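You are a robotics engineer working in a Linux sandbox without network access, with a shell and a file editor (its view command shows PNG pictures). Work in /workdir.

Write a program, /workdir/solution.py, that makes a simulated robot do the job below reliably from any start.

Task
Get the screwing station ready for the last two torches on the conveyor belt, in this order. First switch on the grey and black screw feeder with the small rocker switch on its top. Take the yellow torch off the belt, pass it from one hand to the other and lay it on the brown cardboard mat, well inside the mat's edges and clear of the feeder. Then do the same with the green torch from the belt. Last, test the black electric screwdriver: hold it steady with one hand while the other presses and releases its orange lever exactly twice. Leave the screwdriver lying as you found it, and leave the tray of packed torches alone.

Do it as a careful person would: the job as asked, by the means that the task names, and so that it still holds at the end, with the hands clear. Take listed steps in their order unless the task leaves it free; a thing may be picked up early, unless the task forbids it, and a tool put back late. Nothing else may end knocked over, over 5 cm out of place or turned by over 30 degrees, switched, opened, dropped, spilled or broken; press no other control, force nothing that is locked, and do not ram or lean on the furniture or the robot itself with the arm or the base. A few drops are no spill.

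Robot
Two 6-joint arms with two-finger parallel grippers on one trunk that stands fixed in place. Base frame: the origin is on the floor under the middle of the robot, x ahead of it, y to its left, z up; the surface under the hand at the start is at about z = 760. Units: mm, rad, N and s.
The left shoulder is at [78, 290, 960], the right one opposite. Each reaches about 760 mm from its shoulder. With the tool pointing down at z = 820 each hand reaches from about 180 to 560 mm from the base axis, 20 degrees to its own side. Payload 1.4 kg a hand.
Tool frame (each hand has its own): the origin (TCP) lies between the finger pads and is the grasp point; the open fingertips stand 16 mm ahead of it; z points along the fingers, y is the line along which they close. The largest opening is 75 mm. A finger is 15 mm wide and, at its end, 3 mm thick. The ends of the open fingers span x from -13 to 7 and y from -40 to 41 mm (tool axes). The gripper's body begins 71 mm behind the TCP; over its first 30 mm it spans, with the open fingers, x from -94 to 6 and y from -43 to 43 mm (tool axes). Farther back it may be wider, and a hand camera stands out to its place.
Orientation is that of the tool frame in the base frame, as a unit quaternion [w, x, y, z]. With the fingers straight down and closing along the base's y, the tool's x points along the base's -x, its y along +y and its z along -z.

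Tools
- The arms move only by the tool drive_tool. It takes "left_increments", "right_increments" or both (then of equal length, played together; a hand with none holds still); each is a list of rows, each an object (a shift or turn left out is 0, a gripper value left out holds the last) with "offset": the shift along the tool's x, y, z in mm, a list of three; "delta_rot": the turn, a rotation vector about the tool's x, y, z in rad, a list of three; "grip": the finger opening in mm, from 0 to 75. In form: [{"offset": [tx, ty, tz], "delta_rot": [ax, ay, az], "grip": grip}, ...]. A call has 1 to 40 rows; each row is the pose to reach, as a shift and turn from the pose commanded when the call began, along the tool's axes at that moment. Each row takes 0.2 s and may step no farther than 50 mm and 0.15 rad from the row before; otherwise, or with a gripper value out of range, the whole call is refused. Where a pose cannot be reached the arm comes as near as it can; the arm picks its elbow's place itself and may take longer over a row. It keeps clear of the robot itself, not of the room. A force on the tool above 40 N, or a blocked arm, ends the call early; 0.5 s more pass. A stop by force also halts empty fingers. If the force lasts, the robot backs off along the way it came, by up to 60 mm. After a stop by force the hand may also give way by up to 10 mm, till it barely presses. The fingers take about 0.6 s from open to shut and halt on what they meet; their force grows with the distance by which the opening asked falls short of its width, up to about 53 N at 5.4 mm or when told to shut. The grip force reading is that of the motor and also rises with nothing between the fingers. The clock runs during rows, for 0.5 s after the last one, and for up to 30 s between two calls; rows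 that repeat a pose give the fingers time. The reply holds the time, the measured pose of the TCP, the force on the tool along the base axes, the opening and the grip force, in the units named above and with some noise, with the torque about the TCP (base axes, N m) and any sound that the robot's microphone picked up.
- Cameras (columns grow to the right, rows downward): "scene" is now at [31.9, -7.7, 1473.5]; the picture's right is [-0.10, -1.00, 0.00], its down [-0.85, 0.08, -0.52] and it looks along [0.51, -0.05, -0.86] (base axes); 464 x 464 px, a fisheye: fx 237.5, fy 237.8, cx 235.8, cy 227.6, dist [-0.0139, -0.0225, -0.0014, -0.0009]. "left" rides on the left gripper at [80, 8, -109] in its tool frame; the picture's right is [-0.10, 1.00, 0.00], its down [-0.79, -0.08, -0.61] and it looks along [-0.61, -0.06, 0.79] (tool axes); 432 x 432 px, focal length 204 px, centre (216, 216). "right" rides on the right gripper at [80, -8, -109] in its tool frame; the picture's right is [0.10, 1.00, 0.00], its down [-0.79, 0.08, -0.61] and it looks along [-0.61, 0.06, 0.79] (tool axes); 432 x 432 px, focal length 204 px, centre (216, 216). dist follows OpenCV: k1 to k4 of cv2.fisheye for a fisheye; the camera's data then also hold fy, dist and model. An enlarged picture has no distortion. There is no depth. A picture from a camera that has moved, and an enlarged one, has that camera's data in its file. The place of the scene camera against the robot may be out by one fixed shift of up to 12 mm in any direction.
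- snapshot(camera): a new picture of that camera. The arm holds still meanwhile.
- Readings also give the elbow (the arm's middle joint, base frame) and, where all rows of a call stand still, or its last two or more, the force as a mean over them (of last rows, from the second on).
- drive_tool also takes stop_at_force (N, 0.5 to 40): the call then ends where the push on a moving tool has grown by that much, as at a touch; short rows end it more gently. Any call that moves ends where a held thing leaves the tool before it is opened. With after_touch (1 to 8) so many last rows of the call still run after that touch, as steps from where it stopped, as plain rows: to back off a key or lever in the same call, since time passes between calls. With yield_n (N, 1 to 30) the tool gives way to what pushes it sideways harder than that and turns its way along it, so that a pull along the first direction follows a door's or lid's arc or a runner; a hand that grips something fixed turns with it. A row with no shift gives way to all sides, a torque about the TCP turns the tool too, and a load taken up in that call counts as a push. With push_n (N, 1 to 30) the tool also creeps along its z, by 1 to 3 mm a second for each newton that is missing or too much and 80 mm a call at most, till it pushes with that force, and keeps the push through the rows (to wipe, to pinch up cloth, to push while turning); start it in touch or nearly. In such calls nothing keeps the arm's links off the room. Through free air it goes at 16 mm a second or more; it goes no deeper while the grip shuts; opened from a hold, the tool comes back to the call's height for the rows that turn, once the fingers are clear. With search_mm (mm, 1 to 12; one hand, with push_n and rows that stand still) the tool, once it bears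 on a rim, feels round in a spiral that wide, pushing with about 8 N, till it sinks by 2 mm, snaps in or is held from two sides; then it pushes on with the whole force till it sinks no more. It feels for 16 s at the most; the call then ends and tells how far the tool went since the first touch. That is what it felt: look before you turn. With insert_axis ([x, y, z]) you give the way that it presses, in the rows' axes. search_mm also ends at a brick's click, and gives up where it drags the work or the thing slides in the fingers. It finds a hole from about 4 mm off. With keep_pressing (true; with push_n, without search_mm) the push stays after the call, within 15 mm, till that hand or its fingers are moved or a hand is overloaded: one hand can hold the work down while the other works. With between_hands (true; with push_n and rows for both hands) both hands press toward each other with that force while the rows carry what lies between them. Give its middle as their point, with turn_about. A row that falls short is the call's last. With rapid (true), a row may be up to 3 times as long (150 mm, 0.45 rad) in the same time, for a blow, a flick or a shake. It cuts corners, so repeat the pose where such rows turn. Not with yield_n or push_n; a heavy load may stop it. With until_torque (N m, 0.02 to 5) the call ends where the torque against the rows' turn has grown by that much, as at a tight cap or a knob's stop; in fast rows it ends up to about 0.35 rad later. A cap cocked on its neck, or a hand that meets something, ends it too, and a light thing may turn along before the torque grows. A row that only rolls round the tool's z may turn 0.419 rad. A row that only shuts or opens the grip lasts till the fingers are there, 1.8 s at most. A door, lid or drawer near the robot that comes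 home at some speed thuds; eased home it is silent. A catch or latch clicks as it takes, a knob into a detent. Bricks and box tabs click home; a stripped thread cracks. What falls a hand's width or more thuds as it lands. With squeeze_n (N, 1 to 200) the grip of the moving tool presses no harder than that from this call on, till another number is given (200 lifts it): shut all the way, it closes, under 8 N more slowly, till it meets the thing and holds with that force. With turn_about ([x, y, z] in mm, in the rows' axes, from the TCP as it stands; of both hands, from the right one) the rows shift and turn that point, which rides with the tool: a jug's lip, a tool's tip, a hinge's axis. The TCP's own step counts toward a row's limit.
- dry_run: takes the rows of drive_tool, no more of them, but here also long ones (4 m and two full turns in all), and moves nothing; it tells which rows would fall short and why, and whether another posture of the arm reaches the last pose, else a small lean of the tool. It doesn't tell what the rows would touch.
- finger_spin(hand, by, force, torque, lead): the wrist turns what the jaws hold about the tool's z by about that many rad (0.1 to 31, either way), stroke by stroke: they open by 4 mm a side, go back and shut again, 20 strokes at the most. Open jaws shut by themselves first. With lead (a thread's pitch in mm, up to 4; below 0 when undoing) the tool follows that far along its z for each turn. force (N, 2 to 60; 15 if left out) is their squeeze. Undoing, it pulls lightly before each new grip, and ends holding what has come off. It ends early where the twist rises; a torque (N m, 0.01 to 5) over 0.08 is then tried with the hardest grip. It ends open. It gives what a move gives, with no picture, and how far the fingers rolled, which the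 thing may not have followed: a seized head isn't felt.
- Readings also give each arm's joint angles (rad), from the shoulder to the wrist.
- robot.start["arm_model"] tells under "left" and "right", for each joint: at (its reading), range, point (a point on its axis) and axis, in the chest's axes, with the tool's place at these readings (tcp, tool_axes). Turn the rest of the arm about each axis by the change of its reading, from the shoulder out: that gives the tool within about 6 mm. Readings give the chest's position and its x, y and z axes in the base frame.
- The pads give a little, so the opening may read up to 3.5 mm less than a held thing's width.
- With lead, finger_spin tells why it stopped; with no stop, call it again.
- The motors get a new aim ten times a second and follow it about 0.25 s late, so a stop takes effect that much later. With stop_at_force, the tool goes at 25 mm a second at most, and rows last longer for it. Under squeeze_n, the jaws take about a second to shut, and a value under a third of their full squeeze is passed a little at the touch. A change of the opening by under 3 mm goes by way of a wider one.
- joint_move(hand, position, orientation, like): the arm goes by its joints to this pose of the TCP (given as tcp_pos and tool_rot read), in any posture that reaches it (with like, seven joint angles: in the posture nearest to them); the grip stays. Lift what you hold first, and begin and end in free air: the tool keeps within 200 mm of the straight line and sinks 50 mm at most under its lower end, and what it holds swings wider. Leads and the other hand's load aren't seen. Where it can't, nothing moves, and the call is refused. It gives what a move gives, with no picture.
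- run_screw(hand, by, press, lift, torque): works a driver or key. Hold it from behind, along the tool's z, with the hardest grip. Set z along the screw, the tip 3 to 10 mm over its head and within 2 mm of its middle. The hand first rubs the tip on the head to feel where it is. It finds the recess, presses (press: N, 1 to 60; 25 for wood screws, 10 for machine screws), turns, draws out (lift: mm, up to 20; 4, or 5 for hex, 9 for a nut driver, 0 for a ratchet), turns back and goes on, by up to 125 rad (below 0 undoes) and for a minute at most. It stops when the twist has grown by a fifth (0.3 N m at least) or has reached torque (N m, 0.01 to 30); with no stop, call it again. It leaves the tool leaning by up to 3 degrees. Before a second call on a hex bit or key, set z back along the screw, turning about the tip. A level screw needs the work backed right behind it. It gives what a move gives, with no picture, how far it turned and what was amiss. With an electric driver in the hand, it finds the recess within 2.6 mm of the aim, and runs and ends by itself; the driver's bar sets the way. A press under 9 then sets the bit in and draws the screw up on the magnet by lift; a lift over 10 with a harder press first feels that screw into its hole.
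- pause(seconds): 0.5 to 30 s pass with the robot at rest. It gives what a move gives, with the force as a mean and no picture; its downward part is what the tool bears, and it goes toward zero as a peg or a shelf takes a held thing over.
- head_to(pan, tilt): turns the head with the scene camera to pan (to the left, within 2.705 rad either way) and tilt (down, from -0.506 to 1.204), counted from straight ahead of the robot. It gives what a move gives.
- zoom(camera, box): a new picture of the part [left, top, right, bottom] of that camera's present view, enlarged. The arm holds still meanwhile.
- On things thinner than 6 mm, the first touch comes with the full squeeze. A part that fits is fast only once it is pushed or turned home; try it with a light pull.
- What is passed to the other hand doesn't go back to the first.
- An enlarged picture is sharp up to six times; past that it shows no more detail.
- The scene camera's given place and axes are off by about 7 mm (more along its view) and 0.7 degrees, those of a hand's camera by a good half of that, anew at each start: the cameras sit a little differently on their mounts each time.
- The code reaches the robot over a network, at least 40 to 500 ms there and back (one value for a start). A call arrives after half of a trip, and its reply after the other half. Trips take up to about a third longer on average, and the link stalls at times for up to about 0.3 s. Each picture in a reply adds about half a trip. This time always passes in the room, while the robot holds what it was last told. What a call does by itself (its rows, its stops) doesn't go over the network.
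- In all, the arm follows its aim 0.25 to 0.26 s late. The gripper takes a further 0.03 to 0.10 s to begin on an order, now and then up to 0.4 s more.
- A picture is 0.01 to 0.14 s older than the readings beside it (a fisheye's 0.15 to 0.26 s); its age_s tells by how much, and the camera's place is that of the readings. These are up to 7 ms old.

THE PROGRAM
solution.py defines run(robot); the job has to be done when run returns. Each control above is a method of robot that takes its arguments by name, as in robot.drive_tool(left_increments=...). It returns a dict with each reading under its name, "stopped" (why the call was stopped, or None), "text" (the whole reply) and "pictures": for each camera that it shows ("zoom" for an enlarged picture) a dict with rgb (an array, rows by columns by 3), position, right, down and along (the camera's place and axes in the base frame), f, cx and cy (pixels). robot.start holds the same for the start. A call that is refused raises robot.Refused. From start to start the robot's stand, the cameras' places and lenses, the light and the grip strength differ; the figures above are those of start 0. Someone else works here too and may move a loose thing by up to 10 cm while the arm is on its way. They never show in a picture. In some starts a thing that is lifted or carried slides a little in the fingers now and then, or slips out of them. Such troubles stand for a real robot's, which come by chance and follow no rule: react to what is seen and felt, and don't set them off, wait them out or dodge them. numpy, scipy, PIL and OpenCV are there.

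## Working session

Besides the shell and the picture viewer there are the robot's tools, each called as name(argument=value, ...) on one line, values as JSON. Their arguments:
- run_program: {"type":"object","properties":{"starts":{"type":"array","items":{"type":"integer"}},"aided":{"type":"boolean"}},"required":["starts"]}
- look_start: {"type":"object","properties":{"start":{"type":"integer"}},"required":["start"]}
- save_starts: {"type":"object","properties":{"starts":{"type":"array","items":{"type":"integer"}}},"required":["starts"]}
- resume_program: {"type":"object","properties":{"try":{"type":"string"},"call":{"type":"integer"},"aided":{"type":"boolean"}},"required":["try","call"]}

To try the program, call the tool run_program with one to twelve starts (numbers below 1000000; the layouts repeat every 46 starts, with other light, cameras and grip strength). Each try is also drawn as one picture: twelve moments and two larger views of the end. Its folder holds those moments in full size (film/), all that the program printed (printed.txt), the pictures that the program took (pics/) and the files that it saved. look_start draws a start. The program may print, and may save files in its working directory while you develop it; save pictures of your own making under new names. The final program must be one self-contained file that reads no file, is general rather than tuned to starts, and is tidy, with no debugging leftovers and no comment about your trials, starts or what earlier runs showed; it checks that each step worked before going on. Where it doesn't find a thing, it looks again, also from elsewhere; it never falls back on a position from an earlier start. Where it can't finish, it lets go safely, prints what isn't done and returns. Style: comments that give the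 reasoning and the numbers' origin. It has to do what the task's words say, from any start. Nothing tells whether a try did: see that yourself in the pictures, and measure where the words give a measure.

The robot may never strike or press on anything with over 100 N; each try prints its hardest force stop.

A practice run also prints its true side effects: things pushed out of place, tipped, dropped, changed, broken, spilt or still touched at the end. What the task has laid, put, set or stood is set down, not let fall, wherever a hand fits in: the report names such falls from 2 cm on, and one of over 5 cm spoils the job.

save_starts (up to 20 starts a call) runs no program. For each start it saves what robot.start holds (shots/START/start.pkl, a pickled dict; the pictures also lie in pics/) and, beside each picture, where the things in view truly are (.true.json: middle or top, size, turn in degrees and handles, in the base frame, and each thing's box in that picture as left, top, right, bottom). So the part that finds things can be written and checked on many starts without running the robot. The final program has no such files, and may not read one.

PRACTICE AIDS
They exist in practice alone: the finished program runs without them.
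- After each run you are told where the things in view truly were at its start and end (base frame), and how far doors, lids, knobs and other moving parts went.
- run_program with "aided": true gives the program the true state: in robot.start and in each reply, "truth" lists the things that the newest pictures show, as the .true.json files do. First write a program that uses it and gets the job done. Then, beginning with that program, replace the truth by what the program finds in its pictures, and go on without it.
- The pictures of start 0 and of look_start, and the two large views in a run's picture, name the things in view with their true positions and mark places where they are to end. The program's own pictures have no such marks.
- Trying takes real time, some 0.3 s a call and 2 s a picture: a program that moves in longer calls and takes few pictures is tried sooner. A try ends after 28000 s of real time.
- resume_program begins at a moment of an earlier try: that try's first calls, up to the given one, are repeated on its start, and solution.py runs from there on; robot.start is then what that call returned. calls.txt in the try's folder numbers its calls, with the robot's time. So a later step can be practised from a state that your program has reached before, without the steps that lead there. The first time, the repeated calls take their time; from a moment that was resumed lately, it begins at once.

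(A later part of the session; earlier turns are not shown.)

```bash
cd /workdir && sed -n 940,1400p solution.py
```

```text
    def survey(self, *needed):
        """Find things with the scene camera, from other lookouts too if one is missing."""
        first = self.setbacks // 2 % len(self.LOOKOUTS)
        for lookout in self.LOOKOUTS[first:] + self.LOOKOUTS[:first]:
            pan, tilt, wider = lookout
            for arm in self.arms:
                self.park(arm, wider)
            if lookout != self.lookout:
                self.robot.head_to(pan=pan, tilt=tilt)
                self.robot.pause(seconds=0.5)  # its pictures are up to 0.26 s old
                self.scene = Picture(self.robot.snapshot(camera="scene")["pictures"]["scene"])
                self.lookout = lookout
            # The bench within reach, in two halves: enlarged, they show the small parts.
            boxes = [self.scene.box_round(lattice((220, 780), ys, (BENCH_Z,)), 0)
                     for ys in ((-110, 500), (-500, 110))]
            zooms = [self.robot.zoom(camera="scene", box=box)["pictures"]["zoom"] for box in boxes]
            found = self.take_in(Overview(*(Picture(zoom, cast=self.cast) for zoom in zooms)))
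            missing = [thing.name for thing in needed if thing not in found]
            if not missing:
                return
        raise Trouble("cannot find the " + " and the ".join(missing))

    def take_in(self, view):
        """Note where things are in an overview; gives those that were found."""
        if self.mat is None or self.tray is None:
            self.mat, self.tray = view.find_mat(), view.find_tray()
        if self.mat is None or self.tray is None:
            return []
        found = []
        for thing, pose in ((self.feeder, view.find_feeder()),
                            (self.screwdriver, view.find_screwdriver())):
            if pose is not None:
                thing.pose = pose
                found.append(thing)
        # At first sight a torch is named by its top and must lie off the mat. Later it may
        # have rolled over and look much like the other, so nearness counts as well.
        claims = []
        for patch, torch in itertools.product(view.find_torches(self.tray), self.torches):
            new = torch.pose is None
            for roll in (0,) if new else (0, 90, 180, 270):
                likeness, seen = view.match(torch.colour, patch, roll)
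                if likeness > 0.7 and not (new and self.mat.margin(patch[:3, 3]) > 0):
                    distance = 0 if new else gap(patch, torch.pose)[0]
                    claims.append((distance / 1000 - likeness, torch, seen))
        for _, torch, seen in sorted(claims, key=lambda claim: claim[0]):
            if torch not in found and all(gap(seen.pose, thing.pose)[0] > 25 for thing in found):
                if torch.pose is None:
                    torch.first_place = seen.pose[:2, 3]
                torch.pose, torch.roll = seen.pose, seen.roll
                found.append(torch)
        return found

    # ---- finding room

    def other(self, arm):
        return self.arms[arm is self.arms[0]]

    def obstacles(self, *but):
        """Boxes round all that lies on the bench, but these things."""
        left_out = (*but, *(arm.load for arm in self.arms))
        things = [thing for thing in (self.feeder, self.screwdriver, *self.torches)
                  if thing.pose is not None and thing not in left_out]
        return [self.tray] * bool(self.tray) + [box for thing in things for box in thing.boxes()]

    def room(self, pose, boxes):
        """How far a torch under this pose would lie from the mat's edges and from boxes."""
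        rim = apply(pose, Torch.RIM) * (1, 1, 0)
        return min(self.mat.margin(rim).min(), *(box.distance(rim).min() for box in boxes))

    def ease(self, arm, poses, boxes, opening, balls=None):
        """The least reserve in mm over some poses: in reach, and to boxes and balls."""
        least = min(arm.slack(pose) for pose in poses) - 10  # the aim leads by a centimetre
        if least < 0:
            return least - 100  # out of reach is worse than any tight spot
        own = np.vstack([arm.balls(pose, opening) for pose in poses])
        to_trunk = clearance(own - (*arm.offset, 0), [self.TRUNK])
        return min(least, clearance(own, boxes, balls), to_trunk)

    def around(self, arm, grip=None):
        """What ease needs to judge a move of this arm as things stand."""
        other = self.other(arm)
        return self.obstacles(), max(arm.opening, grip or 0), other.balls(other.pose, other.opening)

    def travel(self, arm, goal, grip=None):
        """Go to a pose on the lowest way that keeps 30 mm, or what its ends have, from all."""
        scene = self.around(arm, grip)
        wanted = min(30, self.ease(arm, [arm.aim, goal], *scene) - 2)
        options = []
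        # Straight up and down comes first; at arm's length only a slanting climb is in reach.
        for slant, lift in lattice((0, 0.15, 0.3), (0, 30, 60, 100, 140, 180)):
            top = min(arm.aim[2, 3], goal[2, 3]) + lift
            ends = [part_way(arm.aim, goal, share) for share in (slant, 1 - slant)]
            stops = [shift(z=top - end[2, 3]) @ end for end in ends if end[2, 3] < top]
            path = path_through([arm.aim, *stops, goal], 20, 6)
            # Near either end the way can be no freer than that end is.
            reserve = min(self.ease(arm, [pose], *scene)
                          - min(30, wanted + 0.1 * min(gap(pose, arm.aim)[0], gap(pose, goal)[0]))
                          for pose in path)
            options.append((reserve, stops))
            if reserve >= 0:
                break
        stops = best_of(options, -22)  # at a pinch 8 of the 30 mm will do
        if stops is None:
            raise Trouble(f"no free way for the {arm.name} hand")
        arm.move(*stops, goal, speed=16 if arm.load else 28, grip=grip)

    def park(self, arm, wider=0, pitch=55):
        """Hold a hand high ahead of its shoulder, outside the scene camera's view of the work."""
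        goal = shift(440, arm.side * (370 + wider), BENCH_Z + 260) @ tilted(pitch)
        if max(gap(arm.aim, goal)) > 3:
            self.travel(arm, goal)
        if gap(arm.aim, arm.pose)[1] > 2.5:  # a free hand lags by 1 degree: a stop reset the aim
            arm.aim = arm.pose

    def mat_middle(self):
        """The point of the mat that is farthest from its edges, the feeder and the tray."""
        points = np.insert(GRID, 2, 0, axis=2)
        room = np.min([box.distance(points) for box in (self.tray, *self.feeder.boxes())], axis=0)
        room = np.minimum(room, self.mat.margin(points))
        return GRID[room > room.max() - 8].mean(0)

    def plan_grip(self, pose, boxes, arms, grips, least=3):
        """The first of these arms and grips that has 12 mm of room, else the one with most."""
        options = []
        for grip, arm in itertools.product(grips, arms):
            poses = [torch_stance(grip)(pose, height) for height in (0, 45, 100)]
            options.append((min(12, self.ease(arm, poses, boxes, GAPE)), (arm, grip)))
        return best_of(options, least)

    def plan_pass(self, torch, giver, grip):
        """Where to hold the torch out for the other hand to take it with this grip.

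        Room for both hands counts most, up to the 38 mm that cover the errors of arm and
        camera. Then the torch should be low, level and over free mat, in case it slips.
        """
        boxes, middle = self.obstacles(torch), self.mat_middle()
        stances = {giver: torch_stance(other_end(grip)), self.other(giver): torch_stance(grip)}

        def meeting(x, y, height, yaw, pitch, roll):
            return (shift(*(middle + (x, y)), BENCH_Z + height) @ turn("z", giver.side * (yaw - 90))
                    @ turn("y", pitch) @ turn("x", giver.side * roll) @ turn("z", grip[1] + 180))

        def reserve(pose):
            solid = [*boxes, self.BENCH]
            return min(clearance(Torch.balls(pose), solid),
                       *(self.ease(arm, [stance(pose, 0), stance(pose, 90)], solid, GAPE)
                         for arm, stance in stances.items()))

        def cost(values):
            pose = meeting(*values)
            return (np.abs(values) @ (0.02, 0.02, 0.15, 0, 0.25, 0.1)
                    - min(reserve(pose), 38) - 0.25 * min(self.room(pose, boxes), 30))

        bounds = [(-60, 100), (-100, 100), (70, 190), (-35, 25), (-15, 15), (0, 20)]
        best = differential_evolution(cost, bounds, maxiter=40, popsize=8, seed=0, polish=False).x
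        return meeting(*best) if reserve(meeting(*best)) > 8 else None

    def laying_ease(self, arm, spot):
        tool = spot @ inv(arm.hold)
        return self.ease(arm, [tool, shift(z=50) @ tool], self.obstacles(), GAPE)

    def plan_return(self, arm):
        """Where on the belt a torch that has yet to be passed can be gripped anew."""
        options = []
        for x, y, yaw in lattice((0, 30), (0, -40, 40, -80, 80), range(0, 360, 30)):
            spot = shift(*(arm.load.first_place + (x, y))) @ turn("z", yaw) @ Torch.LYING
            ease = self.laying_ease(arm, spot)
            if ease > 3 and self.plan_grip(spot, self.obstacles(), self.arms, SQUARE, 12):
                options.append((min(ease, 25), spot))
        return best_of(options, 3)

    def plan_spot(self, arm):
        """Where to lay the torch: as far from edges and other things as the hand allows."""
        torch, boxes, middle, spots = arm.load, self.obstacles(), self.mat_middle(), {}
        neighbour = self.torches[torch is self.torches[0]]
        fixtures = self.obstacles(neighbour)
        for yaw, along, across in 15 * lattice(range(24), range(-3, 4), range(-7, 8)):
            spot = shift(*middle) @ turn("z", yaw) @ shift(along, across) @ Torch.LYING
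            spacing = self.room(spot, boxes)
            ease = self.laying_ease(arm, spot) if spacing > 8 else 0
            if ease > 0:
                # The other torch may lie 35 mm nearer than all else. The hand's first
                # 8 mm of ease weigh most, being about the error of its place.
                room = min(self.room(spot, fixtures), spacing + 35)
                spots[yaw, along, across] = room + min(ease, 22) + 3 * min(ease, 8), spot
        options = list(spots.values())
        if not neighbour.taker and neighbour.pose is not None:
            # Leave a good spot 90 mm beside it, and room for the hand that fetches the next.
            choice = self.plan_grip(neighbour.pose, fixtures, self.arms, SQUARE)
            fetcher, grip = choice or (arm, AT_TAIL)
            hand = fetcher.balls(torch_stance(grip)(neighbour.pose, 0), GAPE)
            options = [(min(score, spots.get((yaw, along, across + step), (0,))[0]) + 0.01 * score
                        + min(clearance(Torch.balls(spot), [], hand), 45), spot)
                       for (yaw, along, across), (score, spot) in spots.items()
                       for step in (-90, 90)]
        return best_of(options, 0)

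    # ---- handling

    def reach_for(self, arm, thing, stance, heights, tolerance, grip):
        """Hover over a thing that the scene camera found, then close in on it by sight."""
        hover = heights[0] * (1, 1.2, 0.8)[self.setbacks % 3]  # another view, other glare
        self.travel(arm, stance(thing.pose, hover), grip)
        seen = arm.see(thing, thing.pose, again=False)
        if np.hypot(*(thing.pose - seen)[:2, 3]) > 28:
            # It has been moved, or the cameras disagree. A new overview tells which.
            self.let_go()
            self.survey(thing)
            if gap(seen, thing.pose)[0] < 70:
                arm.agree(seen, thing.pose)
            raise Trouble(f"the {thing.name} is not quite where it was seen")
        return arm.close_in(thing, arm.agree(seen, thing.pose), stance, heights[1:], tolerance)

    def take_hold(self, arm, torch, seen):
        """Shut the fingers, which centres and squares the torch between them."""
        hold = inv(arm.pose) @ seen
        arm.grip(0)
        if not 29 < arm.opening < 47:  # the body is 32 to 41 mm across, the head 55
            raise Trouble(f"the {arm.name} hand missed the {torch.name}")
        across = np.array([0, np.sign(hold[1, 1]), 0])
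        hold = twist((0, 0, 0), np.cross(hold[:3, 1], across)) @ hold
        hold[1, 3] = 0
        arm.load, arm.hold, torch.set_down = torch, hold, False

    def draw_back(self, arm):
        """Up, and a little back the way that the fingers lean, as far as there is room."""
        def reserve(step):
            return sum(min(15, self.ease(arm, [shift(*share * step) @ arm.aim], *self.around(arm)))
                       for share in (0.3, 0.6, 1))

        steps = [np.r_[-back * arm.aim[:2, 2], rise]
                 for rise in (80, 60, 40) for back in (40, 20, 0)]
        arm.move(shift(*max(steps, key=reserve)) @ arm.aim, speed=12)

    def pick_up(self, torch, arm, grip):
        seen = self.reach_for(arm, torch, torch_stance(grip), (100, 48, 0), 2.5, GAPE)
        self.take_hold(arm, torch, seen)
        arm.move(shift(z=55) @ arm.pose)  # as high as a neighbour's head
        arm.check_hold()

    def pass_over(self, giver, grip, meeting):
        """The other hand takes the torch with this grip; the giver opens only once it holds."""
        torch, taker = giver.load, self.other(giver)
        self.travel(giver, meeting @ inv(giver.hold))
        giver.check_hold()
        giver.settle(meeting @ inv(giver.hold), 6)
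        # The hands are meant to be 34 mm apart. If the torch has slid, the taker gives way.
        hand = giver.balls(meeting @ inv(giver.hold), giver.opening, loaded=False)
        stances = [torch_stance(np.add(grip, (k * np.sign(grip[0]), 0, k))) for k in range(8)]
        apart = [clearance(taker.balls(stance(meeting, 0), 75), [], hand) for stance in stances]
        stance = best_of(zip(np.minimum(apart, 33), stances), 27)
        if stance is None:
            raise Trouble(f"the {torch.name} has slid too far to be passed")
        self.travel(taker, stance(meeting, 90), 75)
        seen = taker.see(torch, giver.pose @ giver.hold, again=False)
        seen = taker.close_in(torch, seen, stance, (48, 0), 2.5)
        self.take_hold(taker, torch, seen)
        giver.load = None
        giver.grip(GAPE)
        taker.grip(0)  # the torch settles now that one hand has it
        taker.check_hold()
        torch.taker = taker
        self.draw_back(giver)
        self.park(giver)

    def lay_down(self, arm):
        """Lay the held torch down; gives its pose as the hand reckons it."""
        spot = None if arm.load.taker else self.plan_return(arm)
        spot = self.plan_spot(arm) if spot is None else spot
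        if spot is None:
            raise Trouble("no room on the mat")
        self.travel(arm, shift(z=50) @ spot @ inv(arm.hold))
        arm.check_hold()
        arm.settle(shift(z=40) @ spot @ inv(arm.hold), 4)
        return self.set_down(arm)

    def set_down(self, arm):
        arm.lower()
        torch, arm.load = arm.load, None
        torch.pose, torch.set_down = arm.pose @ arm.hold, True
        arm.move(shift(z=5) @ arm.aim, speed=3)  # takes the push off, so the hand won't dip
        arm.grip(GAPE)
        self.draw_back(arm)
        return torch.pose

    def let_go(self, on_the_spot=False):
        """After trouble: empty hands draw back first, then a held torch is put down."""
        reply = self.robot.pause(seconds=0.5)
        for arm in self.arms:
            arm.read(reply)
            if arm.opening < 20:
                arm.load = None
        for arm in sorted(self.arms, key=lambda arm: (bool(arm.load), arm.opening)):
            if arm.load and not self.other(arm).load:
                (self.set_down if on_the_spot else self.lay_down)(arm)
            elif arm.pose[2, 3] < BENCH_Z + 180:  # higher up it is clear of all, the feeder too
                arm.load = None
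                if 5 < arm.opening < GAPE - 5:
                    arm.grip(GAPE)
                self.draw_back(arm)
            self.park(arm)

    # ---- the steps

    def get_ready(self):
        """Each hand's camera looks at its fingertips, if need be against another backdrop."""
        for arm in self.arms:
            for wider, pitch in ((0, 55), (60, 65), (120, 48)):
                self.park(arm, wider, pitch)
                if arm.calibrate():
                    break
            else:
                print(f"The {arm.name} fingertips don't show; that camera's stated place must do.")

    def switch_on(self):
        """The marked end of the rocker stands 12 degrees up when off and as far down when on."""
        feeder = self.feeder
        stances = [rocker_stance(feeder.pose, pitch) for pitch in (15, 20, 25, 30, 35, 40)]
        options = []
        for arm, stance in itertools.product(self.arms[::-1], stances):  # the steepest in reach
            slack = min(arm.slack(stance(feeder.pose, height)) for height in (0, 60))
            options.append((min(slack, 30), (arm, stance)))
        choice = best_of(options, 8)
        if choice is None:
            raise Trouble("the switch is out of reach")
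        arm, stance = choice
        mark = self.reach_for(arm, feeder, stance, (60, 28, 11), 1.2, 0)
        if self.rocker_off is None:
            self.rocker_off = roll_to_top(mark)
        if self.rocker_off - roll_to_top(mark) < 12:
            arm.press(stance(mark, 0), np.array([0, 0, -1.0]), 6)
            mark = arm.see(feeder, level(mark))
        if self.rocker_off - roll_to_top(mark) < 12:  # a click alone doesn't prove it
            raise Trouble("the rocker has not tipped")
        arm.move(stance(mark, 60))
        # Most of the offset is the scene camera's error, so the other arm starts from it too.
        self.other(arm).agree(shift(*self.other(arm).offset), shift(*arm.offset))

    def move_torch(self, torch):
        """Pass a torch and lay it on the mat, going on from wherever a mishap has left it."""
        for _ in range(4):  # at worst: shift it to the mat, back to the belt, pass it, check
            in_place = torch.taker and self.room(torch.pose, self.feeder.boxes()) > WELL_INSIDE
            if in_place and torch.set_down:
                return
            boxes, choice, meeting = self.obstacles(torch), None, None
            if not torch.taker:
                choice = (self.plan_grip(torch.pose, boxes, self.arms, SQUARE)
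                          or self.plan_grip(torch.pose, boxes, self.arms, ASKEW))
                meeting = self.plan_pass(torch, choice[0], other_end(choice[1])) if choice else None
            if meeting is None:
                # Passed already, and so left to that hand, or in too tight a place for a
                # leaning hand. If need be a finger may nudge the other torch, but nothing else.
                arms = [torch.taker] if torch.taker else self.arms
                fixtures = self.obstacles(*self.torches)
                choice = (self.plan_grip(torch.pose, boxes, arms, UPRIGHT)
                          or self.plan_grip(torch.pose, fixtures, arms, UPRIGHT))
            if choice is None and in_place:
                print(f"The {torch.name} lies as it fell; no hand can get at it.")
                return
            if choice is None:
                raise Trouble(f"no hand can get at the {torch.name}")
            arm, grip = choice
            self.pick_up(torch, arm, grip)
            if meeting is not None:
                self.pass_over(arm, other_end(grip), meeting)
                arm = torch.taker
            laid = self.lay_down(arm)
            self.survey(torch)
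            if gap(laid, torch.pose)[0] < 35:
                arm.agree(laid, torch.pose)
        raise Trouble(f"the {torch.name} does not yet lie well")

    def plan_test(self):
        """Which hand holds the screwdriver, and the freest stance for the other."""
        pose, boxes, options = self.screwdriver.pose, self.obstacles(self.screwdriver), []
        for holder in self.arms:
            presser, balls = self.other(holder), holder.balls(holding_stance(pose, 0), 35)
            holding = self.ease(holder, [holding_stance(pose, h) for h in (0, 90)], boxes, GAPE)
            for lean, yaw, pitch in lattice((0.2, 0.45, 0.7), range(-40, 41, 10), (36, 40, 44)):
                stance = lever_stance(lean, yaw, pitch)
                ease = self.ease(presser, [stance(pose, h) for h in (0, 60)], boxes, 0, balls)
                squareness = 3 * lean - 0.03 * abs(yaw) - 0.1 * pitch  # only settles ties
                if min(ease, holding) > 2:
                    options.append((min(ease, 22) + squareness, (holder, stance)))
        return best_of(options, -np.inf)

    def presses(self):
        """Each press that takes gives one click; the count lasts over all attempts."""
        clicks = sum(arm.clicks for arm in self.arms)
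        if self.clicks_before_test is None:
            self.clicks_before_test = clicks
        return clicks - self.clicks_before_test

    def test_screwdriver(self):
        """One hand clamps the screwdriver where it lies, so it needs no putting back."""
        if self.presses() >= 2:
            return
        tool = self.screwdriver
        choice = self.plan_test()
        if choice is None:
            raise Trouble("no room for both hands at the screwdriver")
        holder, stance = choice
        presser, as_found = self.other(holder), tool.pose
        self.reach_for(holder, tool, holding_stance, (90, 42, 0), 1.5, GAPE)
        holder.grip(0, squeeze=35)  # about twice the hardest push on the lever
        seen = None
        while self.presses() < 2:
            holder.read(self.robot.pause(seconds=0.5))
            if not 28 < holder.opening < 43:  # its body is 37 mm across here
                raise Trouble("the screwdriver is not in the fingers")
            if seen is None:
                seen = self.reach_for(presser, tool, stance, (60, 28, 12), 1.2, 0)
            else:
                seen = presser.close_in(tool, seen, stance, (12,), 1.2)
            if self.presses() < 2 and not presser.press(stance(seen, 0), -seen[:3, 2], 12):
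                raise Trouble("the lever did not click")
        if self.presses() > 2:
            print(f"The lever clicked {self.presses()} times instead of twice.")
        self.draw_back(presser)
        self.park(presser)
        holder.grip(GAPE)
        self.draw_back(holder)
        self.survey(tool)
        if max(gap(as_found, tool.pose)) > 20:
            print("The screwdriver no longer lies quite as it was found.")

    def check_torches(self):
        for torch in self.torches:
            self.move_torch(torch)


def run(robot):
    station = Station(robot)
    yellow, green = station.torches
    steps = [("look round", station.get_ready, []),
             ("switch on the feeder", station.switch_on, [station.feeder]),
             ("pass and lay the yellow torch", lambda: station.move_torch(yellow), [yellow]),
             ("pass and lay the green torch", lambda: station.move_torch(green), [green]),
             ("see that both torches lie well", station.check_torches, []),
             ("test the screwdriver", station.test_screwdriver, [station.screwdriver]),
             ("see that the torches still lie well", station.check_torches, [])]
    mishaps = (Trouble, robot.Refused)
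    while steps and station.setbacks < 8:  # enough for every lookout twice
        name, step, needed = steps[0]
        try:
            if station.setbacks:
                station.let_go()
            if needed or station.setbacks:
                station.survey(*needed)
            step()
            print("Done:", name)
            steps, station.setbacks = steps[1:], 0
        except mishaps as mishap:
            print(f"Trouble ({name}): {mishap}")
            station.setbacks += 1
    if steps:
        for on_the_spot in (False, True):
            with contextlib.suppress(*mishaps):
                station.let_go(on_the_spot)
        print("Not done:", "; ".join(name for name, _, _ in steps))
```

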